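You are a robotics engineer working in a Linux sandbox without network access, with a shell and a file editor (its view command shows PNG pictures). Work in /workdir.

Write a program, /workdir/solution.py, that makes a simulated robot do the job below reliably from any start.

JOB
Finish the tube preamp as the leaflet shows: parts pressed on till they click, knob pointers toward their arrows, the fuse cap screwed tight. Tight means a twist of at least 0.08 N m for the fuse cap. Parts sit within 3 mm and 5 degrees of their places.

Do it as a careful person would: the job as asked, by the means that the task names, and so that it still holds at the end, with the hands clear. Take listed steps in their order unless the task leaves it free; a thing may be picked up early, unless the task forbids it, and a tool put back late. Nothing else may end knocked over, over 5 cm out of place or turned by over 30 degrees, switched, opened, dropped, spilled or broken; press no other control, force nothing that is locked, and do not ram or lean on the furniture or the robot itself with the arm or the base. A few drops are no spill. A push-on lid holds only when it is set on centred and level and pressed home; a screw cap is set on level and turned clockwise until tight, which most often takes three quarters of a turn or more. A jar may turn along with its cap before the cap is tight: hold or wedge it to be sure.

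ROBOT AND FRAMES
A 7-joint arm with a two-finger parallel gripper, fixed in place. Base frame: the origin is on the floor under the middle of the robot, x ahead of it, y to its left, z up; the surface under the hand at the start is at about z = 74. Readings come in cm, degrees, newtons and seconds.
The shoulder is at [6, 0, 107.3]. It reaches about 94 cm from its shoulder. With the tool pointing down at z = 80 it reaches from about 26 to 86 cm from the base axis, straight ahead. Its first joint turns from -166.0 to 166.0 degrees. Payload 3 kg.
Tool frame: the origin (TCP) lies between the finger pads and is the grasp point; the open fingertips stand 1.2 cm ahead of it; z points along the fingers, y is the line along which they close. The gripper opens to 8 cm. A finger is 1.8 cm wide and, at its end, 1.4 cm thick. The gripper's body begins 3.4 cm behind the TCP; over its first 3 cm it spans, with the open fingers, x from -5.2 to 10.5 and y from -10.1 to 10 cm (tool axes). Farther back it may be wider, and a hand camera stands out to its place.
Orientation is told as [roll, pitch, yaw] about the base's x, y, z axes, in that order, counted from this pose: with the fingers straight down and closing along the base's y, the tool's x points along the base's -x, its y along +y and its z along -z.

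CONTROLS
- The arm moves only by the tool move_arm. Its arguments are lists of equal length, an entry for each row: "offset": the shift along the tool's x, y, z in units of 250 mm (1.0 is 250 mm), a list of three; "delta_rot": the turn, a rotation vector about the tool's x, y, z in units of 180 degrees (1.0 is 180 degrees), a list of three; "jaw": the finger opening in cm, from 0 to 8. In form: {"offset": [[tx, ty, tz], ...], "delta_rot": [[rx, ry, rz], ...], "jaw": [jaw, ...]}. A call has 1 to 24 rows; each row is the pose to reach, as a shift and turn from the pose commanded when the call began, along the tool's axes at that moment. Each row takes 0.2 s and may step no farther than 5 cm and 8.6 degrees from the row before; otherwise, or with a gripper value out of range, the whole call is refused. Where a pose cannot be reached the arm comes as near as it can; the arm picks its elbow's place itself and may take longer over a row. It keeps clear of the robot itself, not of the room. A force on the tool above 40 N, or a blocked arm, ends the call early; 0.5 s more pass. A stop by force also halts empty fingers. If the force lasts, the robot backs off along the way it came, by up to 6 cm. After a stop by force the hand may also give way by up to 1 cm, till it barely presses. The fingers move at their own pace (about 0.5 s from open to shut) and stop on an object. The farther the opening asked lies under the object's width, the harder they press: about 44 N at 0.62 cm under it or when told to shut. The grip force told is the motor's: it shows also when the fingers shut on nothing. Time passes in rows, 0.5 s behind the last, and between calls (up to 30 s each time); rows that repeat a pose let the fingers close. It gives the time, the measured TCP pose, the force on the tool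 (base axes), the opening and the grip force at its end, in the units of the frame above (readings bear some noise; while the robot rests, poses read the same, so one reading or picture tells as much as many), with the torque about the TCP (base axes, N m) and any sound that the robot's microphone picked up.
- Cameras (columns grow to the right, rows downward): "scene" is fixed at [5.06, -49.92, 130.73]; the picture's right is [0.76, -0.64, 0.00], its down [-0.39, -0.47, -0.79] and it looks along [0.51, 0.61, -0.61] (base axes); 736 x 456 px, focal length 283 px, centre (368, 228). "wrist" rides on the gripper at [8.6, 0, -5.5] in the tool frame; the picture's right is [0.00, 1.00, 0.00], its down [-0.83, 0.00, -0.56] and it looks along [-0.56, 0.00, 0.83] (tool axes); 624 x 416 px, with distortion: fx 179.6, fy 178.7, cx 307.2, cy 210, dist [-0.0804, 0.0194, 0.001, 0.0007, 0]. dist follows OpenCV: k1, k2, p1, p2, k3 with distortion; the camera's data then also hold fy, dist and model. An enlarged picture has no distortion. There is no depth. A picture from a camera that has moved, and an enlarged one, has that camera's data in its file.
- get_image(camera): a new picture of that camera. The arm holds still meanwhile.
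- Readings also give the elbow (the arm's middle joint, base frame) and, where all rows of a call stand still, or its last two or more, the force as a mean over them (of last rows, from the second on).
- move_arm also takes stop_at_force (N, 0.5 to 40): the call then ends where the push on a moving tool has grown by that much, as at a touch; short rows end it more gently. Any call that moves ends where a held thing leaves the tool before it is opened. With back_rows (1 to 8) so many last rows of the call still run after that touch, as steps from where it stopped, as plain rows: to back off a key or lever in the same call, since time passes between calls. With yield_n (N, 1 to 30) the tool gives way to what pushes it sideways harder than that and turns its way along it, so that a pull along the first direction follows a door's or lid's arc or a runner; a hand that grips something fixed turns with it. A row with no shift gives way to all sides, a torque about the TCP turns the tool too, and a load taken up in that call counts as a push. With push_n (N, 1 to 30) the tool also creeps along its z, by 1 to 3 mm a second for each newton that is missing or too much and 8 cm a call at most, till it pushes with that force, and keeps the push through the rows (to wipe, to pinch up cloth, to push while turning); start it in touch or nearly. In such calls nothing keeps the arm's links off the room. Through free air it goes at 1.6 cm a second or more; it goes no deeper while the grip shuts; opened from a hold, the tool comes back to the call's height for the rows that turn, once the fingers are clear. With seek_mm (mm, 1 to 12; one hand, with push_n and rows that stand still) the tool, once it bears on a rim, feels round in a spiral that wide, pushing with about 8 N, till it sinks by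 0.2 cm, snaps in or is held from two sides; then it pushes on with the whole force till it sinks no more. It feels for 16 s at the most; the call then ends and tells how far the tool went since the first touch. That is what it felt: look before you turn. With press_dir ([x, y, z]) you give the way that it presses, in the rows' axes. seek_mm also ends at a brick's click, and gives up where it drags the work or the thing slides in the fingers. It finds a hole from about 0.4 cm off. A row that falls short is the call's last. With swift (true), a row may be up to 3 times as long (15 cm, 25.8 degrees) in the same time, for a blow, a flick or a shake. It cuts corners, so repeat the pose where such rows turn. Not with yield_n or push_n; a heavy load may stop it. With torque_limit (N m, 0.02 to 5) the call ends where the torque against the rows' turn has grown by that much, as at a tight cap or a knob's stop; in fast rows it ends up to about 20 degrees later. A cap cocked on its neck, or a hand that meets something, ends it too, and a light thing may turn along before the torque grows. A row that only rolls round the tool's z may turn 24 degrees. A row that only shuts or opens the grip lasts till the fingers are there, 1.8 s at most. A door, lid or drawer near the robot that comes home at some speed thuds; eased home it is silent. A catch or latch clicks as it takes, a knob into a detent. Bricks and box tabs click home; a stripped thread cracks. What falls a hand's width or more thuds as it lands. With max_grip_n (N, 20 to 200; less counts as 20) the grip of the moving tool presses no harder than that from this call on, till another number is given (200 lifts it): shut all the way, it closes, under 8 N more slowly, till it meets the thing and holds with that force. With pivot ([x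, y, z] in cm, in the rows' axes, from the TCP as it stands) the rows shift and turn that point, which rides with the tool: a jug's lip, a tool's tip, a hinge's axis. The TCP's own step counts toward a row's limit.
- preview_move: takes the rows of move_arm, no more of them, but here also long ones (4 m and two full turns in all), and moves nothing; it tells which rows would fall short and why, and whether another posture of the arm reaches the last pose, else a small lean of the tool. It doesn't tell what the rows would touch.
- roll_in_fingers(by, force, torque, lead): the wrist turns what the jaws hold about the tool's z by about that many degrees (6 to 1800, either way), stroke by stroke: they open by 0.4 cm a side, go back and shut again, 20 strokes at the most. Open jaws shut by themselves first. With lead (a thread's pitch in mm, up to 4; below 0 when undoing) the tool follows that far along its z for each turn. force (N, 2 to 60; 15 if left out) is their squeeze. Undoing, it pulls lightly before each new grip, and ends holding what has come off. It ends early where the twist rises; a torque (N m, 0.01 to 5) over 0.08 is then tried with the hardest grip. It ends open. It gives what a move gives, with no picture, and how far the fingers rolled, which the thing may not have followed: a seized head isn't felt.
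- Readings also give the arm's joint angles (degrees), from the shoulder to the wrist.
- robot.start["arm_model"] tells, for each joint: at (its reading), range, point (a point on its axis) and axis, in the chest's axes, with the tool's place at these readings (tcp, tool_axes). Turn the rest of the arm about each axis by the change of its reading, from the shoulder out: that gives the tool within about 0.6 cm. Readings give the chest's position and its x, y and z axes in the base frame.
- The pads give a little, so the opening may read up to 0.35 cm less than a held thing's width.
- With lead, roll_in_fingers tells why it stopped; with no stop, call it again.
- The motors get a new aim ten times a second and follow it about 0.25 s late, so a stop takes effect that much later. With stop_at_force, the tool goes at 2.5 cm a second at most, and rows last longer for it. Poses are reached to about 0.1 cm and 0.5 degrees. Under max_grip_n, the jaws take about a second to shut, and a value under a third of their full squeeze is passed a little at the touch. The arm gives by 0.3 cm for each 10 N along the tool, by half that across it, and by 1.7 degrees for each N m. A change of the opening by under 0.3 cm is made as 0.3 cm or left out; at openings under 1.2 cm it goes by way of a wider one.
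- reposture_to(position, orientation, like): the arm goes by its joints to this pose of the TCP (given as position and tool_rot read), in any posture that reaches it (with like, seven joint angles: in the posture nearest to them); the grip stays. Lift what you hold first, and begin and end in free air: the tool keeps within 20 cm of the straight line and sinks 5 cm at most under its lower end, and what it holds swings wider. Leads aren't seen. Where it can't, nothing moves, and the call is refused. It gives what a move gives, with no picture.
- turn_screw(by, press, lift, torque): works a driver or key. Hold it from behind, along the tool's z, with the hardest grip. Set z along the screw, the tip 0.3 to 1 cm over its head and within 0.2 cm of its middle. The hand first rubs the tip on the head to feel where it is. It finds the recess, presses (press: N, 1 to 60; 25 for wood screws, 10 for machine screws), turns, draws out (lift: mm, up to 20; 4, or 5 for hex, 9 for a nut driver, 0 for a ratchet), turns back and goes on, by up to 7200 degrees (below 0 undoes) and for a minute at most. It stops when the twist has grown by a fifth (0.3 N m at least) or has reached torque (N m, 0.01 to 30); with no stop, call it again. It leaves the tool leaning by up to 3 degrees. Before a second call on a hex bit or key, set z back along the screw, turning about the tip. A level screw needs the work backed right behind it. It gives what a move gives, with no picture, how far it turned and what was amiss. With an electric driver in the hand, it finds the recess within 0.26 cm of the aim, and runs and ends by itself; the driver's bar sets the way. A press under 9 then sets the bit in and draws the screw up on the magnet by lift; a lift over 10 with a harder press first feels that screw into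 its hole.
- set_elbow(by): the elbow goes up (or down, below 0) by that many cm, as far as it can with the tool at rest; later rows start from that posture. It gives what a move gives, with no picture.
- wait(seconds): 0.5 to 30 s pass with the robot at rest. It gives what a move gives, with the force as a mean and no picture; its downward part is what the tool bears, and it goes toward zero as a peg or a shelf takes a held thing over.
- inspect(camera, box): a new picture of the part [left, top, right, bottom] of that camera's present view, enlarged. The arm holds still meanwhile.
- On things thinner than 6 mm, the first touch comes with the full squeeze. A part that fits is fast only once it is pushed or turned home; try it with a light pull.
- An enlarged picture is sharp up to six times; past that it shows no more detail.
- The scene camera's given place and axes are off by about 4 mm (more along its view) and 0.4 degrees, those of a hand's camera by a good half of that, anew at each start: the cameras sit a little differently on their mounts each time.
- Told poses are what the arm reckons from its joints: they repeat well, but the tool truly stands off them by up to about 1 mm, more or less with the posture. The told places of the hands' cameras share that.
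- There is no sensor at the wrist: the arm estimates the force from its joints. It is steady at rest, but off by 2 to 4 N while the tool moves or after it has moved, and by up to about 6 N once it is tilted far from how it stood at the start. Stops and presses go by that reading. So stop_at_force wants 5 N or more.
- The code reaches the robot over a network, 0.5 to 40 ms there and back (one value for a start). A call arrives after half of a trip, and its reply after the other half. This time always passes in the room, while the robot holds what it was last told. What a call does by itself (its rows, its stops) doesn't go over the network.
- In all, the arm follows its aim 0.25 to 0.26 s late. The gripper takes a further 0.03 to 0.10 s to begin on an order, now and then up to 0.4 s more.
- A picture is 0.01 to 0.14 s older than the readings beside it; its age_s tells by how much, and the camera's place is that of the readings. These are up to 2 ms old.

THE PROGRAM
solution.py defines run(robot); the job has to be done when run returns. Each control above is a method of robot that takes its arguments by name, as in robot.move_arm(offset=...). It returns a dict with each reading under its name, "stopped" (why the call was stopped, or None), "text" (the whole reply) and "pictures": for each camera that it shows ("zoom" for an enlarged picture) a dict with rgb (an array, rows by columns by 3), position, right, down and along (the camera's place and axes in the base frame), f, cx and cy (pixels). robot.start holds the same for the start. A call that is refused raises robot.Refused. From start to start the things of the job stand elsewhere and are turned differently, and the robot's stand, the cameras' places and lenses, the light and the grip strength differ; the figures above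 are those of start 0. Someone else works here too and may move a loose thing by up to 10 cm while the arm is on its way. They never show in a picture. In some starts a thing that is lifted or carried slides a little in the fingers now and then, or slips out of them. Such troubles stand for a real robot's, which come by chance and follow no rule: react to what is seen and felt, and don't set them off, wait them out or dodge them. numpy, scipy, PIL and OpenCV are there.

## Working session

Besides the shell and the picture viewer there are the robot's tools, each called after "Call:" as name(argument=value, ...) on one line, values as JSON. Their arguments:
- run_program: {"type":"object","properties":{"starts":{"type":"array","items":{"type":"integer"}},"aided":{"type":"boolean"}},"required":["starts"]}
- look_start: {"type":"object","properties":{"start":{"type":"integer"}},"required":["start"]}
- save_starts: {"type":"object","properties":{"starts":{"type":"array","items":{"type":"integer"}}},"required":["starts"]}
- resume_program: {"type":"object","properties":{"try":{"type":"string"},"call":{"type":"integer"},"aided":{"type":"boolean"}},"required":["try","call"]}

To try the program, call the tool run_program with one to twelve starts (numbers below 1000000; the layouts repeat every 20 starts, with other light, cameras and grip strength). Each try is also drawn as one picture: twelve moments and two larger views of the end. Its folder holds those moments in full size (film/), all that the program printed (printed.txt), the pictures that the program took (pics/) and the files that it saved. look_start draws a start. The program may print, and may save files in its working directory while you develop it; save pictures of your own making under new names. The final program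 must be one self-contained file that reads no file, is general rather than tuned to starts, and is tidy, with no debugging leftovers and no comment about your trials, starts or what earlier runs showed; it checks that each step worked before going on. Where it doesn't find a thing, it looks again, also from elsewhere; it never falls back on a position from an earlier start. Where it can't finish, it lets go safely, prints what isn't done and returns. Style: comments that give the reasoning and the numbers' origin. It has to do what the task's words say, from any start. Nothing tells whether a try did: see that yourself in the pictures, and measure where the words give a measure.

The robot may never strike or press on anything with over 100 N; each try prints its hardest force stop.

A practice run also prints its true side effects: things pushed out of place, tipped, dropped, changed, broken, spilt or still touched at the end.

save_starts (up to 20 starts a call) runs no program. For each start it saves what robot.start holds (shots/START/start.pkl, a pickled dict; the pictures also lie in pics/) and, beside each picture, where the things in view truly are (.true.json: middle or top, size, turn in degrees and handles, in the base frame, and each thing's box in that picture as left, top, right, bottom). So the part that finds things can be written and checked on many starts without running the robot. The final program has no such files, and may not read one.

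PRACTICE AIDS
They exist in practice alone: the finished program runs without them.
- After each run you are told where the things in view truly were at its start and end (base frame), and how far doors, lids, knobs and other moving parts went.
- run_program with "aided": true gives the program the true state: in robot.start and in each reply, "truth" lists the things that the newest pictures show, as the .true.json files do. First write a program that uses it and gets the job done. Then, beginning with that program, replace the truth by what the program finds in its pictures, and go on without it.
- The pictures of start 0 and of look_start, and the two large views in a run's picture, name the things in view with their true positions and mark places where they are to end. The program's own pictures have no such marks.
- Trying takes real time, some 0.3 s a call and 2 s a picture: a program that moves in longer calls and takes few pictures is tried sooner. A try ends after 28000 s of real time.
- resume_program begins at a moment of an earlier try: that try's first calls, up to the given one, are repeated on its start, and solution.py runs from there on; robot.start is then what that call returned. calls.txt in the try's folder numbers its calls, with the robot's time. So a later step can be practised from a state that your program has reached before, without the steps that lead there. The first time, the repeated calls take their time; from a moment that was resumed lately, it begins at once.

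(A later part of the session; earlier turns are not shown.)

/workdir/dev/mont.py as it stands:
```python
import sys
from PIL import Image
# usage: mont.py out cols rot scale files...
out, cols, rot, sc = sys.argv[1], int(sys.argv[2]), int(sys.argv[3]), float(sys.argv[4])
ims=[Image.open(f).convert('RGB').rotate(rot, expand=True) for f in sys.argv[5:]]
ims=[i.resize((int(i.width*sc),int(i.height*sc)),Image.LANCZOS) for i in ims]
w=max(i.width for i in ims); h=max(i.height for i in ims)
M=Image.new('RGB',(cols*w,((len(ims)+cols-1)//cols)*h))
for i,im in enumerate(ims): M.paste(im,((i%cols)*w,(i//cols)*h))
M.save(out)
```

Call:
run_program(starts=[0,1], aided=true)

```text
start 0: the program ran to its end; ended at 51 s after 61 calls; force stops 0; side effects: none; picture: runs/007_start0/film.png
truly, at the start (base frame, cm): preamp chassis middle [54.7, 12.7, 78.9], turned -78.0 degrees; small tube middle [66.7, 29.7, 75.9], turned -108.0 degrees; small tube middle [69.3, 51.9, 75.1], turned 136.0 degrees; small tube middle [74.4, 35.0, 75.8], turned -29.0 degrees; tube shield middle [56.5, 34.8, 77.2], turned -90.0 degrees; tube shield middle [63.5, 34.8, 77.2], turned -90.0 degrees; tube shield middle [70.5, 34.8, 77.2], turned -90.0 degrees; large tube middle [71.5, -15.4, 78.9], turned -90.0 degrees; plug-in transformer middle [71.5, -8.8, 77.9], turned -90.0 degrees; gain knob middle [64.0, -8.8, 75.5], turned -90.0 degrees; level knob middle [57.0, -8.8, 75.5], turned -90.0 degrees; fuse cap middle [63.0, -15.4, 76.1], turned -90.0 degrees; fittings tray middle [64.0, -12.0, 74.9], turned -90.0 degrees; green plug middle [83.6, -13.0, 75.1], turned -90.0 degrees
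truly, at the end (base frame, cm): preamp chassis middle [54.7, 12.7, 78.9], turned -78.0 degrees; fuse middle [55.5, -15.4, 76.1], turned -90.0 degrees; small tube middle [66.7, 29.7, 75.9], turned -108.0 degrees; small tube middle [74.4, 35.0, 75.8], turned -29.0 degrees; tube shield middle [56.5, 34.8, 77.2], turned -90.0 degrees; tube shield middle [63.5, 34.8, 77.2], turned -90.0 degrees; tube shield middle [70.5, 34.8, 77.2], turned -90.0 degrees; large tube middle [71.5, -15.4, 78.9], turned -90.0 degrees; plug-in transformer middle [71.5, -8.8, 77.9], turned -90.0 degrees; gain knob middle [64.0, -8.8, 75.5], turned -90.0 degrees; level knob middle [57.0, -8.8, 75.5], turned -90.0 degrees; fuse cap middle [63.0, -15.4, 76.1], turned -90.0 degrees; fittings tray middle [64.0, -12.0, 74.9], turned -90.0 degrees; green plug middle [83.6, -13.0, 75.1], turned -90.0 degrees; green plug middle [83.6, -17.0, 75.1], turned -90.0 degrees; blue plug middle [83.6, -21.0, 75.1], turned -90.0 degrees

start 1: the program ran to its end; ended at 60 s after 61 calls; force stops 0; side effects: none; picture: runs/007_start1/film.png
truly, at the start (base frame, cm): preamp chassis middle [38.4, 48.2, 78.9], turned -43.0 degrees; small tube middle [12.6, 56.1, 75.1], turned -153.0 degrees; small tube middle [14.3, 78.9, 75.1], turned -48.0 degrees; small tube middle [36.3, 81.6, 75.0], turned 44.0 degrees; tube shield middle [22.4, 64.6, 77.2], turned -45.0 degrees; tube shield middle [27.4, 69.5, 77.2], turned -45.0 degrees; tube shield middle [32.3, 74.5, 77.2], turned -45.0 degrees; large tube middle [68.5, 39.7, 78.9], turned -45.0 degrees; plug-in transformer middle [63.8, 44.3, 77.9], turned -45.0 degrees; gain knob middle [58.5, 39.0, 75.5], turned -45.0 degrees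; level knob middle [53.6, 34.1, 75.5], turned -45.0 degrees; fuse cap middle [62.5, 33.7, 76.1], turned -45.0 degrees
truly, at the end (base frame, cm): preamp chassis middle [38.4, 48.2, 78.9], turned -43.0 degrees; fuse middle [57.2, 28.4, 76.1], turned -45.0 degrees; small tube middle [12.6, 56.1, 75.1], turned -153.0 degrees; small tube middle [14.3, 78.9, 75.1], turned -48.0 degrees; small tube middle [36.3, 81.6, 75.0], turned 44.0 degrees; tube shield middle [22.4, 64.6, 77.2], turned -45.0 degrees; tube shield middle [27.4, 69.5, 77.2], turned -45.0 degrees; tube shield middle [32.3, 74.5, 77.2], turned -45.0 degrees; large tube middle [68.5, 39.7, 78.9], turned -45.0 degrees; plug-in transformer middle [63.8, 44.3, 77.9], turned -45.0 degrees; gain knob middle [58.5, 39.0, 75.5], turned -45.0 degrees; level knob middle [53.6, 34.1, 75.5], turned -45.0 degrees; fuse cap middle [62.5, 33.7, 76.1], turned -45.0 degrees; fittings tray middle [60.8, 36.8, 74.9], turned -45.0 degrees; green plug middle [75.4, 50.0, 75.1], turned -45.0 degrees; green plug middle [78.2, 47.1, 75.1], turned -45.0 degrees
```

```bash
cd /workdir; ls runs; d=$(ls -d runs/*start1 | tail -1); du -sh $d; python3 dev/mont.py /tmp/a.png 6 180 0.5 $d/pics/*_zoom.png
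```

```text
002_start4
003_start2
004_start2
005_start3
006_start3
007_start0
007_start1
19M	runs/007_start1
```

View /tmp/a.png

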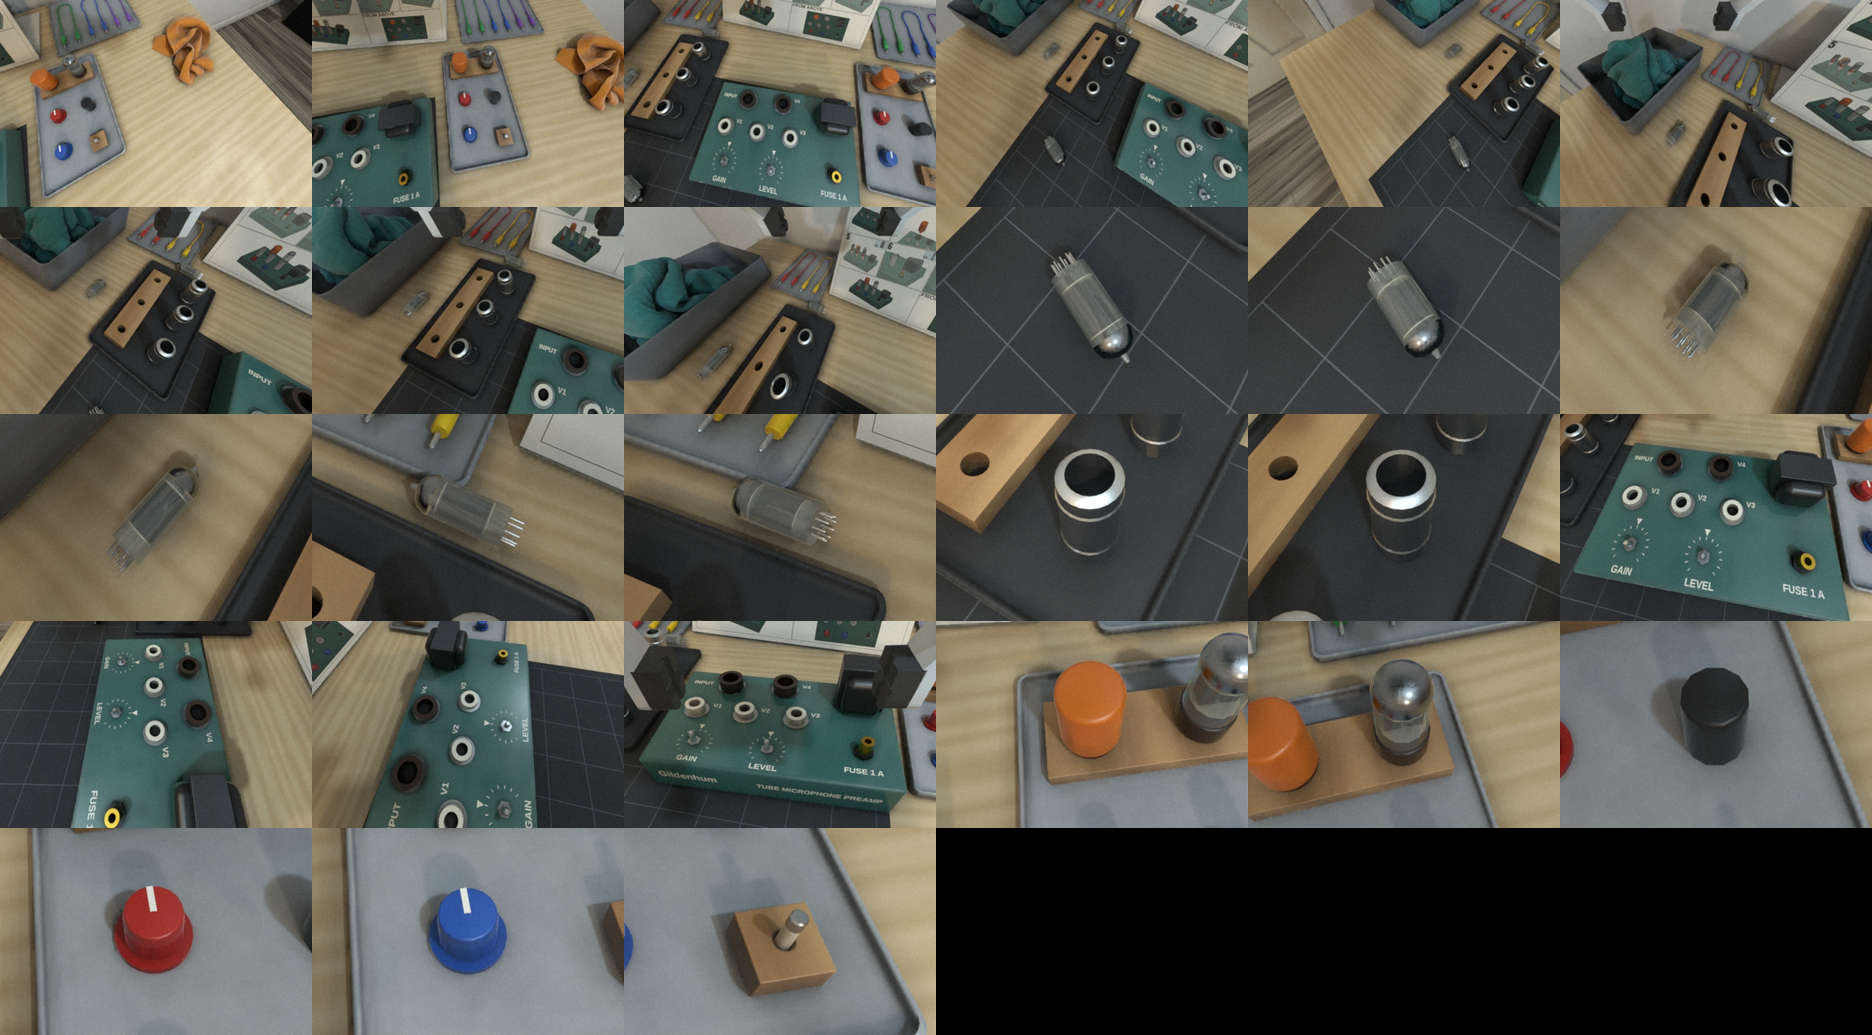

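Call:
run_program(starts=[2,3,4,5,6,7,8,9,10,11,12,13], aided=true)

```text
start 2: the program ran to its end; ended at 54 s after 61 calls; force stops 0; side effects: none; picture: runs/008_start2/film.png
truly, at the start (base frame, cm): preamp chassis middle [55.7, 15.6, 78.9], turned 162.0 degrees; small tube middle [59.1, 27.8, 75.1], turned -121.0 degrees; small tube middle [77.1, 44.5, 76.0], turned 2.0 degrees; small tube middle [70.2, 52.9, 75.0], turned 119.0 degrees; tube shield middle [56.5, 39.8, 77.2], turned -90.0 degrees; tube shield middle [63.5, 39.8, 77.2], turned -90.0 degrees; tube shield middle [70.5, 39.8, 77.2], turned -90.0 degrees; large tube middle [70.1, -10.5, 78.9], turned -92.0 degrees; plug-in transformer middle [70.3, -3.9, 77.9], turned -92.0 degrees; gain knob middle [62.8, -3.6, 75.5], turned -92.0 degrees; level knob middle [55.8, -3.4, 75.5], turned -92.0 degrees; fuse cap middle [61.6, -10.2, 76.1], turned -92.0 degrees; fittings tray middle [62.7, -6.8, 74.9], turned -92.0 degrees
truly, at the end (base frame, cm): preamp chassis middle [55.7, 15.6, 78.9], turned 162.0 degrees; fuse middle [54.1, -10.0, 76.1], turned -92.0 degrees; small tube middle [59.1, 27.8, 75.1], turned -121.0 degrees; small tube middle [77.1, 44.5, 76.0], turned 2.0 degrees; small tube middle [70.2, 52.9, 75.0], turned 119.0 degrees; tube shield middle [56.5, 39.8, 77.2], turned -90.0 degrees; tube shield middle [63.5, 39.8, 77.2], turned -90.0 degrees; tube shield middle [70.5, 39.8, 77.2], turned -90.0 degrees; large tube middle [70.1, -10.5, 78.9], turned -92.0 degrees; plug-in transformer middle [70.3, -3.9, 77.9], turned -92.0 degrees; gain knob middle [62.8, -3.6, 75.5], turned -92.0 degrees; level knob middle [55.8, -3.4, 75.5], turned -92.0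 degrees; fuse cap middle [61.6, -10.2, 76.1], turned -92.0 degrees; fittings tray middle [62.7, -6.8, 74.9], turned -92.0 degrees; green plug middle [83.6, -8.0, 75.1], turned -90.0 degrees; green plug middle [83.6, -12.0, 75.1], turned -90.0 degrees

start 3: the program ran to its end; ended at 55 s after 61 calls; force stops 0; side effects: none; picture: runs/008_start3/film.png
truly, at the start (base frame, cm): preamp chassis middle [55.7, 9.7, 78.9], turned -95.0 degrees; small tube middle [72.5, 29.0, 75.5], turned 170.0 degrees; small tube middle [63.5, 36.5, 77.8], turned -90.0 degrees; small tube middle [76.4, 23.2, 75.1], turned -101.0 degrees; tube shield middle [56.5, 29.8, 77.2], turned -90.0 degrees; tube shield middle [63.5, 29.8, 77.2], turned -90.0 degrees; tube shield middle [70.3, 29.8, 77.2], turned -89.0 degrees; large tube middle [71.6, -19.9, 78.9], turned -92.0 degrees; plug-in transformer middle [71.8, -13.3, 77.9], turned -92.0 degrees; gain knob middle [64.3, -13.1, 75.5], turned -92.0 degrees; level knob middle [57.3, -12.9, 75.5], turned -92.0 degrees; fuse cap middle [63.1, -19.6, 76.1], turned -92.0 degrees; fittings tray middle [64.2, -16.2, 74.9], turned -92.0 degrees
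truly, at the end (base frame, cm): preamp chassis middle [55.7, 9.7, 78.9], turned -95.0 degrees; fuse middle [55.6, -19.4, 76.1], turned -92.0 degrees; small tube middle [72.5, 29.0, 75.5], turned 170.0 degrees; small tube middle [63.5, 36.5, 77.8], turned -90.0 degrees; small tube middle [76.4, 23.2, 75.1], turned -101.0 degrees; tube shield middle [56.5, 29.8, 77.2], turned -90.0 degrees; tube shield middle [63.5, 29.8, 77.2], turned -90.0 degrees; tube shield middle [70.3, 29.8, 77.2], turned -89.0 degrees; large tube middle [71.6, -19.9, 78.9], turned -92.0 degrees; plug-in transformer middle [71.8, -13.3, 77.9], turned -92.0 degrees; gain knob middle [64.3, -13.1, 75.5], turned -92.0 degrees; level knob middle [57.3, -12.9, 75.5], turned -92.0 degrees; fuse cap middle [63.1, -19.6, 76.1], turned -92.0 degrees; fittings tray middle [64.2, -16.2, 74.9], turned -92.0 degrees; green plug middle [83.7, -18.0, 75.1], turned -90.0 degrees; green plug middle [83.7, -22.0, 75.1], turned -90.0 degrees

start 4: the program ran to its end; ended at 50 s after 61 calls; force stops 0; side effects: none; picture: runs/008_start4/film.png
truly, at the start (base frame, cm): preamp chassis middle [55.0, 43.3, 78.9], turned 58.0 degrees; small tube middle [44.7, 47.1, 75.1], turned -22.0 degrees; small tube middle [40.3, 76.7, 75.0], turned 51.0 degrees; small tube middle [49.7, 61.8, 75.1], turned -50.0 degrees; tube shield middle [33.0, 54.0, 77.2], turned -45.0 degrees; tube shield middle [38.0, 58.9, 77.2], turned -45.0 degrees; tube shield middle [42.9, 63.9, 77.2], turned -45.0 degrees; large tube middle [78.7, 30.2, 78.9], turned -42.0 degrees; plug-in transformer middle [73.8, 34.6, 77.9], turned -42.0 degrees; gain knob middle [68.8, 29.0, 75.5], turned -42.0 degrees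; level knob middle [64.1, 23.8, 75.5], turned -42.0 degrees; fuse cap middle [73.0, 23.9, 76.1], turned -42.0 degrees; tube tray middle [36.1, 61.5, 74.9], turned -45.0 degrees
truly, at the end (base frame, cm): preamp chassis middle [55.0, 43.3, 78.9], turned 58.0 degrees; fuse middle [67.9, 18.3, 76.1], turned -42.0 degrees; small tube middle [44.7, 47.1, 75.1], turned -22.0 degrees; small tube middle [40.3, 76.7, 75.0], turned 51.0 degrees; small tube middle [49.7, 61.8, 75.1], turned -50.0 degrees; tube shield middle [33.0, 54.0, 77.2], turned -45.0 degrees; tube shield middle [38.0, 58.9, 77.2], turned -45.0 degrees; tube shield middle [42.9, 63.9, 77.2], turned -45.0 degrees; large tube middle [78.7, 30.2, 78.9], turned -42.0 degrees; plug-in transformer middle [73.8, 34.6, 77.9], turned -42.0 degrees; gain knob middle [68.8, 29.0, 75.5], turned -42.0 degrees; level knob middle [64.1, 23.8, 75.5], turned -42.0 degrees; fuse cap middle [73.0, 23.9, 76.1], turned -42.0 degrees; fittings tray middle [71.1, 26.9, 74.9], turned -42.0 degrees; green plug middle [86.0, 39.4, 75.1], turned -45.0 degrees; green plug middle [88.8, 36.5, 75.1], turned -45.0 degrees

start 5: the program ran to its end; ended at 52 s after 61 calls; force stops 0; side effects: none; picture: runs/008_start5/film.png
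truly, at the start (base frame, cm): preamp chassis middle [63.8, 17.4, 78.9], turned 32.0 degrees; small tube middle [62.8, 47.4, 75.5], turned 0.0 degrees; small tube middle [85.3, 36.2, 76.1], turned 129.0 degrees; small tube middle [70.0, 32.6, 75.0], turned -82.0 degrees; tube shield middle [66.5, 39.8, 77.2], turned -90.0 degrees; tube shield middle [73.5, 39.8, 77.2], turned -90.0 degrees; tube shield middle [80.5, 39.8, 77.2], turned -90.0 degrees; large tube middle [80.5, -9.9, 78.9], turned -92.0 degrees; plug-in transformer middle [80.6, -3.3, 77.9], turned -92.0 degrees; gain knob middle [73.1, -3.1, 75.5], turned -92.0 degrees; level knob middle [66.1, -3.0, 75.5], turned -92.0 degrees; fuse cap middle [72.0, -9.7, 76.1], turned -92.0 degrees
truly, at the end (base frame, cm): preamp chassis middle [63.8, 17.4, 78.9], turned 32.0 degrees; fuse middle [64.5, -9.5, 76.1], turned -92.0 degrees; small tube middle [62.8, 47.4, 75.5], turned 0.0 degrees; small tube middle [85.3, 36.2, 76.1], turned 129.0 degrees; small tube middle [70.0, 32.6, 75.0], turned -82.0 degrees; tube shield middle [66.5, 39.8, 77.2], turned -90.0 degrees; tube shield middle [73.5, 39.8, 77.2], turned -90.0 degrees; tube shield middle [80.5, 39.8, 77.2], turned -90.0 degrees; large tube middle [80.5, -9.9, 78.9], turned -92.0 degrees; plug-in transformer middle [80.6, -3.3, 77.9], turned -92.0 degrees; gain knob middle [73.1, -3.1, 75.5], turned -92.0 degrees; level knob middle [66.1, -3.0, 75.5], turned -92.0 degrees; fuse cap middle [72.0, -9.7, 76.1], turned -92.0 degrees; fittings tray middle [73.1, -6.3, 74.9], turned -92.0 degrees; green plug middle [93.6, -8.0, 75.1], turned -90.0 degrees; green plug middle [93.6, -12.0, 75.1], turned -90.0 degrees

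start 6: the program ran to its end; ended at 50 s after 61 calls; force stops 0; side effects: none; picture: runs/008_start6/film.png
truly, at the start (base frame, cm): preamp chassis middle [66.0, -5.2, 78.9], turned -160.0 degrees; small tube middle [57.8, 21.5, 75.5], turned 0.0 degrees; small tube middle [78.7, 12.7, 75.8], turned -166.0 degrees; small tube middle [79.4, 25.1, 76.1], turned 71.0 degrees; tube shield middle [61.5, 14.8, 77.2], turned -90.0 degrees; tube shield middle [68.5, 14.8, 77.2], turned -90.0 degrees; tube shield middle [75.5, 14.8, 77.2], turned -90.0 degrees; large tube middle [76.1, -33.8, 78.9], turned -84.0 degrees; plug-in transformer middle [75.4, -27.2, 77.9], turned -84.0 degrees; gain knob middle [67.9, -28.0, 75.5], turned -84.0 degrees; level knob middle [61.0, -28.7, 75.5], turned -84.0 degrees; fuse cap middle [67.6, -34.6, 76.1], turned -84.0 degrees
truly, at the end (base frame, cm): preamp chassis middle [66.0, -5.2, 78.9], turned -160.0 degrees; fuse middle [60.2, -35.4, 76.1], turned -84.0 degrees; small tube middle [57.8, 21.5, 75.5], turned 0.0 degrees; small tube middle [78.7, 12.7, 75.8], turned -166.0 degrees; small tube middle [79.4, 25.1, 76.1], turned 71.0 degrees; tube shield middle [61.5, 14.8, 77.2], turned -90.0 degrees; tube shield middle [68.5, 14.8, 77.2], turned -90.0 degrees; tube shield middle [75.5, 14.8, 77.2], turned -90.0 degrees; large tube middle [76.1, -33.8, 78.9], turned -84.0 degrees; plug-in transformer middle [75.4, -27.2, 77.9], turned -84.0 degrees; gain knob middle [67.9, -28.0, 75.5], turned -84.0 degrees; level knob middle [61.0, -28.7, 75.5], turned -84.0 degrees; fuse cap middle [67.6, -34.6, 76.1], turned -84.0 degrees; fittings tray middle [68.3, -31.1, 74.9], turned -84.0 degrees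; green plug middle [88.7, -33.0, 75.1], turned -90.0 degrees; blue plug middle [88.7, -45.0, 75.1], turned -90.0 degrees

start 7: the program ran to its end; ended at 54 s after 61 calls; force stops 0; side effects: none; picture: runs/008_start7/film.png
truly, at the start (base frame, cm): preamp chassis middle [66.3, 17.9, 78.9], turned -1.0 degrees; small tube middle [56.5, 46.5, 77.8], turned -90.0 degrees; small tube middle [75.7, 37.3, 76.0], turned 101.0 degrees; small tube middle [65.5, 57.9, 75.1], turned 101.0 degrees; tube shield middle [56.5, 39.8, 77.2], turned -90.0 degrees; tube shield middle [63.5, 39.8, 77.2], turned -90.0 degrees; tube shield middle [70.5, 39.8, 77.2], turned -90.0 degrees; large tube middle [70.4, -10.4, 78.9], turned -91.0 degrees; plug-in transformer middle [70.6, -3.8, 77.9], turned -91.0 degrees; gain knob middle [63.1, -3.7, 75.5], turned -91.0 degrees; level knob middle [56.1, -3.6, 75.5], turned -91.0 degrees; fuse cap middle [61.9, -10.3, 76.1], turned -91.0 degrees; fittings tray middle [63.0, -6.9, 74.9], turned -91.0 degrees
truly, at the end (base frame, cm): preamp chassis middle [66.3, 17.9, 78.9], turned -1.0 degrees; fuse middle [54.4, -10.1, 76.1], turned -91.0 degrees; small tube middle [56.5, 46.5, 77.8], turned -90.0 degrees; small tube middle [75.7, 37.3, 76.0], turned 101.0 degrees; small tube middle [65.5, 57.9, 75.1], turned 101.0 degrees; tube shield middle [56.5, 39.8, 77.2], turned -90.0 degrees; tube shield middle [63.5, 39.8, 77.2], turned -90.0 degrees; tube shield middle [70.5, 39.8, 77.2], turned -90.0 degrees; large tube middle [70.4, -10.4, 78.9], turned -91.0 degrees; plug-in transformer middle [70.6, -3.8, 77.9], turned -91.0 degrees; gain knob middle [63.1, -3.7, 75.5], turned -91.0 degrees; level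 knob middle [56.1, -3.6, 75.5], turned -91.0 degrees; fuse cap middle [61.9, -10.3, 76.1], turned -91.0 degrees; fittings tray middle [63.0, -6.9, 74.9], turned -91.0 degrees; green plug middle [83.6, -8.0, 75.1], turned -90.0 degrees; green plug middle [83.6, -12.0, 75.1], turned -90.0 degrees

start 8: the program ran to its end; ended at 56 s after 61 calls; force stops 0; side effects: none; picture: runs/008_start8/film.png
truly, at the start (base frame, cm): preamp chassis middle [59.2, 34.6, 78.9], turned -165.0 degrees; small tube middle [34.4, 47.6, 75.5], turned 50.0 degrees; small tube middle [38.1, 67.8, 75.1], turned -40.0 degrees; small tube middle [55.2, 50.3, 75.1], turned -78.0 degrees; tube shield middle [40.1, 46.9, 77.2], turned -45.0 degrees; tube shield middle [45.0, 51.8, 77.2], turned -45.0 degrees; tube shield middle [50.0, 56.8, 77.2], turned -45.0 degrees; large tube middle [84.8, 21.6, 78.9], turned -46.0 degrees; plug-in transformer middle [80.2, 26.4, 77.9], turned -46.0 degrees; gain knob middle [74.8, 21.1, 75.5], turned -46.0 degrees; level knob middle [69.8, 16.2, 75.5], turned -46.0 degrees; fuse cap middle [78.7, 15.7, 76.1], turned -46.0 degrees; tube tray middle [43.1, 54.5, 74.9], turned -45.0 degrees
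truly, at the end (base frame, cm): preamp chassis middle [59.2, 34.6, 78.9], turned -165.0 degrees; fuse middle [73.4, 10.5, 76.1], turned -46.0 degrees; small tube middle [34.4, 47.6, 75.5], turned 50.0 degrees; small tube middle [38.1, 67.8, 75.1], turned -40.0 degrees; small tube middle [55.2, 50.3, 75.1], turned -78.0 degrees; tube shield middle [40.1, 46.9, 77.2], turned -45.0 degrees; tube shield middle [45.0, 51.8, 77.2], turned -45.0 degrees; tube shield middle [50.0, 56.8, 77.2], turned -45.0 degrees; large tube middle [84.8, 21.6, 78.9], turned -46.0 degrees; plug-in transformer middle [80.2, 26.4, 77.9], turned -46.0 degrees; gain knob middle [74.8, 21.1, 75.5], turned -46.0 degrees; level knob middle [69.8, 16.2, 75.5], turned -46.0 degrees; fuse cap middle [78.7, 15.7, 76.1], turned -46.0 degrees; fittings tray middle [77.1, 18.8, 74.9], turned -46.0 degrees; green plug middle [93.1, 32.3, 75.1], turned -45.0 degrees; green plug middle [95.9, 29.5, 75.1], turned -45.0 degrees

start 9: the program ran to its end; ended at 52 s after 61 calls; force stops 0; side effects: none; picture: runs/008_start9/film.png
truly, at the start (base frame, cm): preamp chassis middle [56.8, 7.3, 78.9], turned -21.0 degrees; fuse middle [54.9, -20.1, 76.1], turned -92.0 degrees; small tube middle [54.7, 39.5, 75.9], turned -90.0 degrees; small tube middle [58.1, 46.8, 75.1], turned -80.0 degrees; small tube middle [73.9, 39.1, 75.9], turned -117.0 degrees; tube shield middle [56.5, 29.8, 77.2], turned -90.0 degrees; tube shield middle [63.5, 29.8, 77.2], turned -90.0 degrees; tube shield middle [70.5, 29.8, 77.2], turned -90.0 degrees; large tube middle [70.8, -20.6, 78.9], turned -92.0 degrees; plug-in transformer middle [71.0, -14.0, 77.9], turned -92.0 degrees; gain knob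 middle [63.6, -13.7, 75.5], turned -92.0 degrees; level knob middle [56.6, -13.5, 75.5], turned -92.0 degrees; fuse cap middle [62.3, -20.3, 76.1], turned -92.0 degrees; tube tray middle [64.0, 33.0, 74.9], turned -90.0 degrees; fittings tray middle [63.5, -16.9, 74.9], turned -92.0 degrees
truly, at the end (base frame, cm): preamp chassis middle [56.8, 7.3, 78.9], turned -21.0 degrees; fuse middle [54.9, -20.1, 76.1], turned -92.0 degrees; small tube middle [54.7, 39.5, 75.9], turned -90.0 degrees; small tube middle [58.1, 46.8, 75.1], turned -80.0 degrees; small tube middle [73.9, 39.1, 75.9], turned -117.0 degrees; tube shield middle [56.5, 29.8, 77.2], turned -90.0 degrees; tube shield middle [63.5, 29.8, 77.2], turned -90.0 degrees; tube shield middle [70.5, 29.8, 77.2], turned -90.0 degrees; large tube middle [70.8, -20.6, 78.9], turned -92.0 degrees; plug-in transformer middle [71.0, -14.0, 77.9], turned -92.0 degrees; gain knob middle [63.6, -13.7, 75.5], turned -92.0 degrees; level knob middle [56.6, -13.5, 75.5], turned -92.0 degrees; fuse cap middle [62.3, -20.3, 76.1], turned -92.0 degrees; fittings tray middle [63.5, -16.9, 74.9], turned -92.0 degrees; green plug middle [83.6, -18.0, 75.1], turned -90.0 degrees; green plug middle [83.6, -22.0, 75.1], turned -90.0 degrees

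start 10: the program ran to its end; ended at 51 s after 61 calls; force stops 0; side effects: none; picture: runs/008_start10/film.png
truly, at the start (base frame, cm): preamp chassis middle [61.6, 17.8, 78.9], turned 114.0 degrees; small tube middle [57.5, 49.0, 76.1], turned -59.0 degrees; small tube middle [79.5, 47.1, 75.5], turned 170.0 degrees; small tube middle [50.7, 42.1, 75.1], turned -41.0 degrees; tube shield middle [61.5, 39.8, 77.2], turned -90.0 degrees; tube shield middle [68.5, 39.8, 77.2], turned -90.0 degrees; tube shield middle [75.5, 39.8, 77.2], turned -90.0 degrees; large tube middle [76.5, -10.4, 78.9], turned -90.0 degrees; plug-in transformer middle [76.5, -3.8, 77.9], turned -90.0 degrees; gain knob middle [69.0, -3.8, 75.5], turned -90.0 degrees; level knob middle [62.0, -3.8, 75.5], turned -90.0 degrees; fuse cap middle [68.0, -10.4, 76.1], turned -90.0 degrees; fittings tray middle [69.0, -7.0, 74.9], turned -90.0 degrees
truly, at the end (base frame, cm): preamp chassis middle [61.6, 17.8, 78.9], turned 114.0 degrees; fuse middle [60.5, -10.4, 76.1], turned -90.0 degrees; small tube middle [57.5, 49.0, 76.1], turned -59.0 degrees; small tube middle [79.5, 47.1, 75.5], turned 170.0 degrees; small tube middle [50.7, 42.1, 75.1], turned -41.0 degrees; tube shield middle [61.5, 39.8, 77.2], turned -90.0 degrees; tube shield middle [68.5, 39.8, 77.2], turned -90.0 degrees; tube shield middle [75.5, 39.8, 77.2], turned -90.0 degrees; large tube middle [76.5, -10.4, 78.9], turned -90.0 degrees; plug-in transformer middle [76.5, -3.8, 77.9], turned -90.0 degrees; gain knob middle [69.0, -3.8, 75.5], turned -90.0 degrees; level knob middle [62.0, -3.8, 75.5], turned -90.0 degrees; fuse cap middle [68.0, -10.4, 76.1], turned -90.0 degrees; fittings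 tray middle [69.0, -7.0, 74.9], turned -90.0 degrees; green plug middle [88.6, -8.0, 75.1], turned -90.0 degrees; green plug middle [88.6, -12.0, 75.1], turned -90.0 degrees

start 11: the program ran to its end; ended at 53 s after 61 calls; force stops 0; side effects: none; picture: runs/008_start11/film.png
truly, at the start (base frame, cm): preamp chassis middle [70.4, 2.4, 78.9], turned 23.0 degrees; small tube middle [77.4, 21.5, 76.0], turned 87.0 degrees; small tube middle [85.4, 33.7, 76.0], turned -110.0 degrees; small tube middle [72.8, 18.9, 75.6], turned -31.0 degrees; tube shield middle [66.5, 24.8, 77.2], turned -90.0 degrees; tube shield middle [73.5, 24.8, 77.2], turned -90.0 degrees; tube shield middle [80.5, 24.8, 77.2], turned -90.0 degrees; large tube middle [81.4, -25.0, 78.9], turned -93.0 degrees; plug-in transformer middle [81.8, -18.4, 77.9], turned -93.0 degrees; gain knob middle [74.3, -18.0, 75.5], turned -93.0 degrees; level knob middle [67.3, -17.7, 75.5], turned -93.0 degrees; fuse cap middle [72.9, -24.6, 76.1], turned -93.0 degrees; tube tray middle [74.0, 28.0, 74.9], turned -90.0 degrees
truly, at the end (base frame, cm): preamp chassis middle [70.4, 2.4, 78.9], turned 23.0 degrees; fuse middle [65.5, -24.2, 76.1], turned -93.0 degrees; small tube middle [77.4, 21.5, 76.0], turned 87.0 degrees; small tube middle [85.4, 33.7, 76.0], turned -110.0 degrees; small tube middle [72.8, 18.9, 75.6], turned -31.0 degrees; tube shield middle [66.5, 24.8, 77.2], turned -90.0 degrees; tube shield middle [73.5, 24.8, 77.2], turned -90.0 degrees; tube shield middle [80.5, 24.8, 77.2], turned -90.0 degrees; large tube middle [81.4, -25.0, 78.9], turned -93.0 degrees; plug-in transformer middle [81.8, -18.4, 77.9], turned -93.0 degrees; gain knob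 middle [74.3, -18.0, 75.5], turned -93.0 degrees; level knob middle [67.3, -17.7, 75.5], turned -93.0 degrees; fuse cap middle [72.9, -24.6, 76.1], turned -93.0 degrees; fittings tray middle [74.1, -21.2, 74.9], turned -93.0 degrees; green plug middle [93.6, -23.0, 75.1], turned -90.0 degrees; green plug middle [93.6, -27.0, 75.1], turned -90.0 degrees

start 12: the program ran to its end; ended at 50 s after 61 calls; force stops 0; side effects: none; picture: runs/008_start12/film.png
truly, at the start (base frame, cm): preamp chassis middle [33.9, 48.3, 78.9], turned 26.0 degrees; small tube middle [19.3, 62.9, 75.8], turned 65.0 degrees; small tube middle [19.3, 81.0, 75.1], turned 124.0 degrees; small tube middle [32.3, 80.4, 75.5], turned -138.0 degrees; tube shield middle [22.4, 64.6, 77.2], turned -45.0 degrees; tube shield middle [27.4, 69.5, 77.2], turned -45.0 degrees; tube shield middle [32.3, 74.5, 77.2], turned -45.0 degrees; large tube middle [68.5, 39.7, 78.9], turned -45.0 degrees; plug-in transformer middle [63.8, 44.3, 77.9], turned -45.0 degrees; gain knob middle [58.5, 39.0, 75.5], turned -45.0 degrees; level knob middle [53.6, 34.1, 75.5], turned -45.0 degrees; fuse cap middle [62.5, 33.7, 76.1], turned -45.0 degrees; tube tray middle [25.4, 72.1, 74.9], turned -45.0 degrees
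truly, at the end (base frame, cm): preamp chassis middle [33.9, 48.3, 78.9], turned 26.0 degrees; fuse middle [57.2, 28.4, 76.1], turned -45.0 degrees; small tube middle [19.3, 62.9, 75.8], turned 65.0 degrees; small tube middle [19.3, 81.0, 75.1], turned 124.0 degrees; small tube middle [32.3, 80.4, 75.5], turned -138.0 degrees; tube shield middle [22.4, 64.6, 77.2], turned -45.0 degrees; tube shield middle [27.4, 69.5, 77.2], turned -45.0 degrees; tube shield middle [32.3, 74.5, 77.2], turned -45.0 degrees; large tube middle [68.5, 39.7, 78.9], turned -45.0 degrees; plug-in transformer middle [63.8, 44.3, 77.9], turned -45.0 degrees; gain knob middle [58.5, 39.0, 75.5], turned -45.0 degrees; level knob middle [53.6, 34.1, 75.5], turned -45.0 degrees; fuse cap middle [62.5, 33.7, 76.1], turned -45.0 degrees; fittings tray middle [60.8, 36.8, 74.9], turned -45.0 degrees; green plug middle [75.4, 50.0, 75.1], turned -45.0 degrees; green plug middle [78.2, 47.1, 75.1], turned -45.0 degrees

start 13: the program ran to its end; ended at 51 s after 61 calls; force stops 0; side effects: none; picture: runs/008_start13/film.png
truly, at the start (base frame, cm): preamp chassis middle [71.0, 2.8, 78.9], turned -102.0 degrees; small tube middle [75.0, 41.8, 75.1], turned 130.0 degrees; small tube middle [63.9, 19.7, 75.8], turned -114.0 degrees; small tube middle [76.9, 23.1, 75.5], turned 122.0 degrees; tube shield middle [61.5, 24.8, 77.2], turned -90.0 degrees; tube shield middle [68.5, 24.8, 77.2], turned -90.0 degrees; tube shield middle [75.4, 25.0, 77.2], turned -90.0 degrees; large tube middle [76.5, -25.4, 78.9], turned -90.0 degrees; plug-in transformer middle [76.5, -18.8, 77.9], turned -90.0 degrees; gain knob middle [69.0, -18.8, 75.5], turned -90.0 degrees; level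 knob middle [62.0, -18.8, 75.5], turned -90.0 degrees; fuse cap middle [68.0, -25.4, 76.1], turned -90.0 degrees; tube tray middle [69.0, 28.0, 74.9], turned -90.0 degrees
truly, at the end (base frame, cm): preamp chassis middle [71.0, 2.8, 78.9], turned -102.0 degrees; fuse middle [60.5, -25.4, 76.1], turned -90.0 degrees; small tube middle [75.0, 41.8, 75.1], turned 130.0 degrees; small tube middle [63.9, 19.7, 75.8], turned -114.0 degrees; small tube middle [76.9, 23.1, 75.5], turned 122.0 degrees; tube shield middle [61.5, 24.8, 77.2], turned -90.0 degrees; tube shield middle [68.5, 24.8, 77.2], turned -90.0 degrees; large tube middle [76.5, -25.4, 78.9], turned -90.0 degrees; plug-in transformer middle [76.5, -18.8, 77.9], turned -90.0 degrees; gain knob middle [69.0, -18.8, 75.5], turned -90.0 degrees; level knob middle [62.0, -18.8, 75.5], turned -90.0 degrees; fuse cap middle [68.0, -25.4, 76.1], turned -90.0 degrees; fittings tray middle [69.0, -22.0, 74.9], turned -90.0 degrees; green plug middle [88.7, -23.0, 75.1], turned -90.0 degrees; green plug middle [88.7, -27.0, 75.1], turned -90.0 degrees; blue plug middle [88.7, -31.0, 75.1], turned -90.0 degrees
```

Call:
run_program(starts=[14,15,16,17,18,19], aided=true)

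```text
start 14: the program ran to its end; ended at 50 s after 61 calls; force stops 0; side effects: none; picture: runs/009_start14/film.png
truly, at the start (base frame, cm): preamp chassis middle [56.2, 9.8, 78.9], turned -17.0 degrees; small tube middle [49.6, 33.1, 75.0], turned 178.0 degrees; small tube middle [67.2, 39.5, 75.9], turned -90.0 degrees; small tube middle [71.2, 42.4, 75.5], turned 143.0 degrees; tube shield middle [56.5, 29.8, 77.2], turned -90.0 degrees; tube shield middle [63.5, 29.8, 77.2], turned -90.0 degrees; tube shield middle [70.5, 29.8, 77.2], turned -90.0 degrees; large tube middle [71.5, -20.4, 78.9], turned -90.0 degrees; plug-in transformer middle [71.5, -13.8, 77.9], turned -90.0 degrees; gain knob middle [64.0, -13.8, 75.5], turned -90.0 degrees; level knob middle [57.0, -13.8, 75.5], turned -90.0 degrees; fuse cap middle [63.0, -20.4, 76.1], turned -90.0 degrees; tube tray middle [64.0, 33.0, 74.9], turned -90.0 degrees
truly, at the end (base frame, cm): preamp chassis middle [56.2, 9.8, 78.9], turned -17.0 degrees; fuse middle [55.5, -20.4, 76.1], turned -90.0 degrees; small tube middle [49.6, 33.1, 75.0], turned 178.0 degrees; small tube middle [67.2, 39.5, 75.9], turned -90.0 degrees; tube shield middle [56.5, 29.8, 77.2], turned -90.0 degrees; tube shield middle [63.5, 29.8, 77.2], turned -90.0 degrees; tube shield middle [70.5, 29.8, 77.2], turned -90.0 degrees; large tube middle [71.5, -20.4, 78.9], turned -90.0 degrees; plug-in transformer middle [71.5, -13.8, 77.9], turned -90.0 degrees; gain knob middle [64.0, -13.8, 75.5], turned -90.0 degrees; level knob middle [57.0, -13.8, 75.5], turned -90.0 degrees; fuse cap middle [63.0, -20.4, 76.1], turned -90.0 degrees; fittings tray middle [64.0, -17.0, 74.9], turned -90.0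 degrees; green plug middle [83.7, -18.0, 75.1], turned -90.0 degrees; green plug middle [83.7, -22.0, 75.1], turned -90.0 degrees; blue plug middle [83.7, -30.0, 75.1], turned -90.0 degrees

start 15: the program ran to its end; ended at 53 s after 57 calls; force stops 0; side effects: none; picture: runs/009_start15/film.png
truly, at the start (base frame, cm): preamp chassis middle [77.3, 13.7, 78.9], turned -178.0 degrees; small tube middle [79.5, 24.0, 75.0], turned 67.0 degrees; small tube middle [78.9, 27.2, 75.0], turned -72.0 degrees; small tube middle [67.2, 23.2, 75.0], turned -104.0 degrees; tube shield middle [71.5, 34.8, 77.2], turned -90.0 degrees; tube shield middle [78.5, 34.8, 77.2], turned -90.0 degrees; tube shield middle [85.5, 34.8, 77.2], turned -90.0 degrees; large tube middle [85.9, -13.8, 78.9], turned -85.0 degrees; plug-in transformer middle [85.2, -7.3, 77.9], turned -85.0 degrees; gain knob middle [77.8, -8.0, 75.5], turned -85.0 degrees; level knob middle [70.8, -8.6, 75.5], turned -85.0 degrees; fuse cap middle [77.4, -14.6, 76.1], turned -85.0 degrees
truly, at the end (base frame, cm): preamp chassis middle [77.3, 13.7, 78.9], turned -178.0 degrees; fuse middle [69.9, -15.3, 76.1], turned -85.0 degrees; small tube middle [79.5, 24.0, 75.0], turned 67.0 degrees; small tube middle [78.9, 27.2, 75.0], turned -72.0 degrees; small tube middle [67.2, 23.2, 75.0], turned -104.0 degrees; tube shield middle [71.5, 34.8, 77.2], turned -90.0 degrees; tube shield middle [78.5, 34.8, 77.2], turned -90.0 degrees; tube shield middle [85.5, 34.8, 77.2], turned -90.0 degrees; large tube middle [85.9, -13.8, 78.9], turned -85.0 degrees; plug-in transformer middle [85.2, -7.3, 77.9], turned -85.0 degrees; gain knob middle [77.8, -8.0, 75.5], turned -85.0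 degrees; level knob middle [70.8, -8.6, 75.5], turned -85.0 degrees; fuse cap middle [77.4, -14.6, 76.1], turned -85.0 degrees; fittings tray middle [78.1, -11.2, 74.9], turned -85.0 degrees; green plug middle [98.6, -13.0, 75.1], turned -90.0 degrees; blue plug middle [98.6, -21.0, 75.1], turned -90.0 degrees

start 16: the program ran to its end; ended at 52 s after 61 calls; force stops 0; side effects: none; picture: runs/009_start16/film.png
truly, at the start (base frame, cm): preamp chassis middle [64.2, 3.4, 78.9], turned 92.0 degrees; small tube middle [53.0, 32.5, 75.5], turned 0.0 degrees; small tube middle [74.0, 33.9, 75.9], turned -148.0 degrees; small tube middle [74.4, 25.5, 75.8], turned 116.0 degrees; tube shield middle [56.5, 24.8, 77.2], turned -90.0 degrees; tube shield middle [63.5, 24.8, 77.2], turned -90.0 degrees; tube shield middle [70.5, 24.8, 77.2], turned -90.0 degrees; large tube middle [71.5, -25.4, 78.9], turned -90.0 degrees; plug-in transformer middle [71.5, -18.8, 77.9], turned -90.0 degrees; gain knob middle [64.0, -18.8, 75.5], turned -90.0 degrees; level knob middle [57.0, -18.8, 75.5], turned -90.0 degrees; fuse cap middle [63.0, -25.4, 76.1], turned -90.0 degrees; fittings tray middle [64.0, -22.0, 74.9], turned -90.0 degrees
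truly, at the end (base frame, cm): preamp chassis middle [64.2, 3.4, 78.9], turned 92.0 degrees; fuse middle [55.5, -25.4, 76.1], turned -90.0 degrees; small tube middle [53.0, 32.5, 75.5], turned 0.0 degrees; small tube middle [74.0, 33.9, 75.9], turned -148.0 degrees; small tube middle [74.4, 25.5, 75.8], turned 116.0 degrees; tube shield middle [56.5, 24.8, 77.2], turned -90.0 degrees; tube shield middle [63.5, 24.8, 77.2], turned -90.0 degrees; tube shield middle [70.5, 24.8, 77.2], turned -90.0 degrees; large tube middle [71.5, -25.4, 78.9], turned -90.0 degrees; plug-in transformer middle [71.5, -18.8, 77.9], turned -90.0 degrees; gain knob middle [64.0, -18.8, 75.5], turned -90.0 degrees; level knob middle [57.0, -18.8, 75.5], turned -90.0 degrees; fuse cap middle [63.0, -25.4, 76.1], turned -90.0 degrees; fittings tray middle [64.0, -22.0, 74.9], turned -90.0 degrees; green plug middle [83.7, -23.0, 75.1], turned -90.0 degrees; green plug middle [83.7, -27.0, 75.1], turned -90.0 degrees

start 17: the program ran to its end; ended at 54 s after 61 calls; force stops 0; side effects: none; picture: runs/009_start17/film.png
truly, at the start (base frame, cm): preamp chassis middle [57.9, 11.5, 78.9], turned 93.0 degrees; small tube middle [64.4, 26.4, 75.0], turned 91.0 degrees; small tube middle [48.5, 44.0, 75.1], turned 161.0 degrees; small tube middle [57.6, 32.5, 75.5], turned 94.0 degrees; tube shield middle [56.5, 34.8, 77.2], turned -90.0 degrees; tube shield middle [63.5, 34.8, 77.2], turned -90.0 degrees; tube shield middle [70.5, 34.8, 77.2], turned -90.0 degrees; large tube middle [71.5, -15.4, 78.9], turned -90.0 degrees; plug-in transformer middle [71.5, -8.8, 77.9], turned -90.0 degrees; gain knob middle [64.0, -8.8, 75.5], turned -90.0 degrees;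 level knob middle [57.0, -8.8, 75.5], turned -90.0 degrees; fuse cap middle [63.0, -15.4, 76.1], turned -90.0 degrees
truly, at the end (base frame, cm): preamp chassis middle [57.9, 11.5, 78.9], turned 93.0 degrees; fuse middle [55.5, -15.4, 76.1], turned -90.0 degrees; small tube middle [64.4, 26.4, 75.0], turned 91.0 degrees; small tube middle [48.5, 44.0, 75.1], turned 161.0 degrees; small tube middle [57.6, 32.5, 75.5], turned 94.0 degrees; tube shield middle [56.5, 34.8, 77.2], turned -90.0 degrees; tube shield middle [63.5, 34.8, 77.2], turned -90.0 degrees; tube shield middle [70.5, 34.8, 77.2], turned -90.0 degrees; large tube middle [71.5, -15.4, 78.9], turned -90.0 degrees; plug-in transformer middle [71.5, -8.8, 77.9], turned -90.0 degrees; gain knob middle [64.0, -8.8, 75.5], turned -90.0 degrees; level knob middle [57.0, -8.8, 75.5], turned -90.0 degrees; fuse cap middle [63.0, -15.4, 76.1], turned -90.0 degrees; fittings tray middle [64.0, -12.0, 74.9], turned -90.0 degrees; green plug middle [83.7, -13.0, 75.1], turned -90.0 degrees; green plug middle [83.7, -17.0, 75.1], turned -90.0 degrees

start 18: the program ran to its end; ended at 54 s after 62 calls; force stops 0; side effects: none; picture: runs/009_start18/film.png
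truly, at the start (base frame, cm): preamp chassis middle [41.0, 44.4, 78.9], turned -151.0 degrees; small tube middle [18.2, 67.1, 75.9], turned -45.0 degrees; small tube middle [34.8, 77.5, 75.5], turned -155.0 degrees; small tube middle [31.2, 70.8, 75.5], turned 120.0 degrees; tube shield middle [26.0, 61.0, 77.2], turned -45.0 degrees; tube shield middle [30.9, 66.0, 77.2], turned -45.0 degrees; tube shield middle [35.9, 70.9, 77.2], turned -45.0 degrees; large tube middle [70.7, 35.5, 78.9], turned -44.0 degrees; plug-in transformer middle [65.9, 40.1, 77.9], turned -44.0 degrees; gain knob middle [60.7, 34.7, 75.5], turned -44.0 degrees; level knob middle [55.8, 29.7, 75.5], turned -44.0 degrees; fuse cap middle [64.7, 29.4, 76.1], turned -44.0 degrees
truly, at the end (base frame, cm): preamp chassis middle [41.0, 44.4, 78.9], turned -151.0 degrees; fuse middle [59.5, 24.0, 76.1], turned -44.0 degrees; small tube middle [18.2, 67.1, 75.9], turned -45.0 degrees; small tube middle [34.8, 77.5, 75.5], turned -155.0 degrees; small tube middle [31.2, 70.8, 75.5], turned 120.0 degrees; tube shield middle [26.0, 61.0, 77.2], turned -45.0 degrees; tube shield middle [30.9, 66.0, 77.2], turned -45.0 degrees; tube shield middle [35.9, 70.9, 77.2], turned -45.0 degrees; large tube middle [70.7, 35.5, 78.9], turned -44.0 degrees; plug-in transformer middle [65.9, 40.1, 77.9], turned -44.0 degrees; gain knob middle [60.7, 34.7, 75.5], turned -44.0 degrees; level knob middle [55.8, 29.7, 75.5], turned -44.0 degrees; fuse cap middle [64.7, 29.4, 76.1], turned -44.0 degrees; fittings tray middle [63.0, 32.5, 74.9], turned -44.0 degrees; green plug middle [78.9, 46.4, 75.1], turned -45.0 degrees; green plug middle [81.8, 43.6, 75.1], turned -45.0 degrees

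start 19: the program ran to its end; ended at 49 s after 61 calls; force stops 0; side effects: none; picture: runs/009_start19/film.png
truly, at the start (base frame, cm): preamp chassis middle [49.3, 38.4, 78.9], turned -36.0 degrees; small tube middle [43.7, 62.0, 75.5], turned 115.0 degrees; small tube middle [50.5, 66.0, 75.8], turned 76.0 degrees; small tube middle [32.7, 42.9, 75.0], turned 87.0 degrees; tube shield middle [33.0, 54.0, 77.2], turned -45.0 degrees; tube shield middle [38.0, 58.9, 77.2], turned -45.0 degrees; tube shield middle [42.8, 64.1, 77.2], turned -46.0 degrees; large tube middle [78.9, 29.8, 78.9], turned -45.0 degrees; plug-in transformer middle [74.3, 34.5, 77.9], turned -45.0 degrees; gain knob middle [69.0, 29.2, 75.5], turned -45.0 degrees; level knob middle [64.0, 24.2, 75.5], turned -45.0 degrees; fuse cap middle [72.9, 23.8, 76.1], turned -45.0 degrees; fittings tray middle [71.2, 26.9, 74.9], turned -45.0 degrees
truly, at the end (base frame, cm): preamp chassis middle [49.3, 38.4, 78.9], turned -36.0 degrees; fuse middle [67.6, 18.5, 76.1], turned -45.0 degrees; small tube middle [43.7, 62.0, 75.5], turned 115.0 degrees; small tube middle [50.5, 66.0, 75.8], turned 76.0 degrees; small tube middle [32.7, 42.9, 75.0], turned 87.0 degrees; tube shield middle [33.0, 54.0, 77.2], turned -45.0 degrees; tube shield middle [38.0, 58.9, 77.2], turned -45.0 degrees; tube shield middle [42.8, 64.1, 77.2], turned -46.0 degrees; large tube middle [78.9, 29.8, 78.9], turned -45.0 degrees; plug-in transformer middle [74.3, 34.5, 77.9], turned -45.0 degrees; gain knob middle [69.0, 29.2, 75.5], turned -45.0 degrees; level knob middle [64.0, 24.2, 75.5], turned -45.0 degrees; fuse cap middle [72.9, 23.8, 76.1], turned -45.0 degrees; fittings tray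 middle [71.2, 26.9, 74.9], turned -45.0 degrees; green plug middle [86.0, 39.4, 75.1], turned -45.0 degrees; green plug middle [88.8, 36.5, 75.1], turned -45.0 degrees
```

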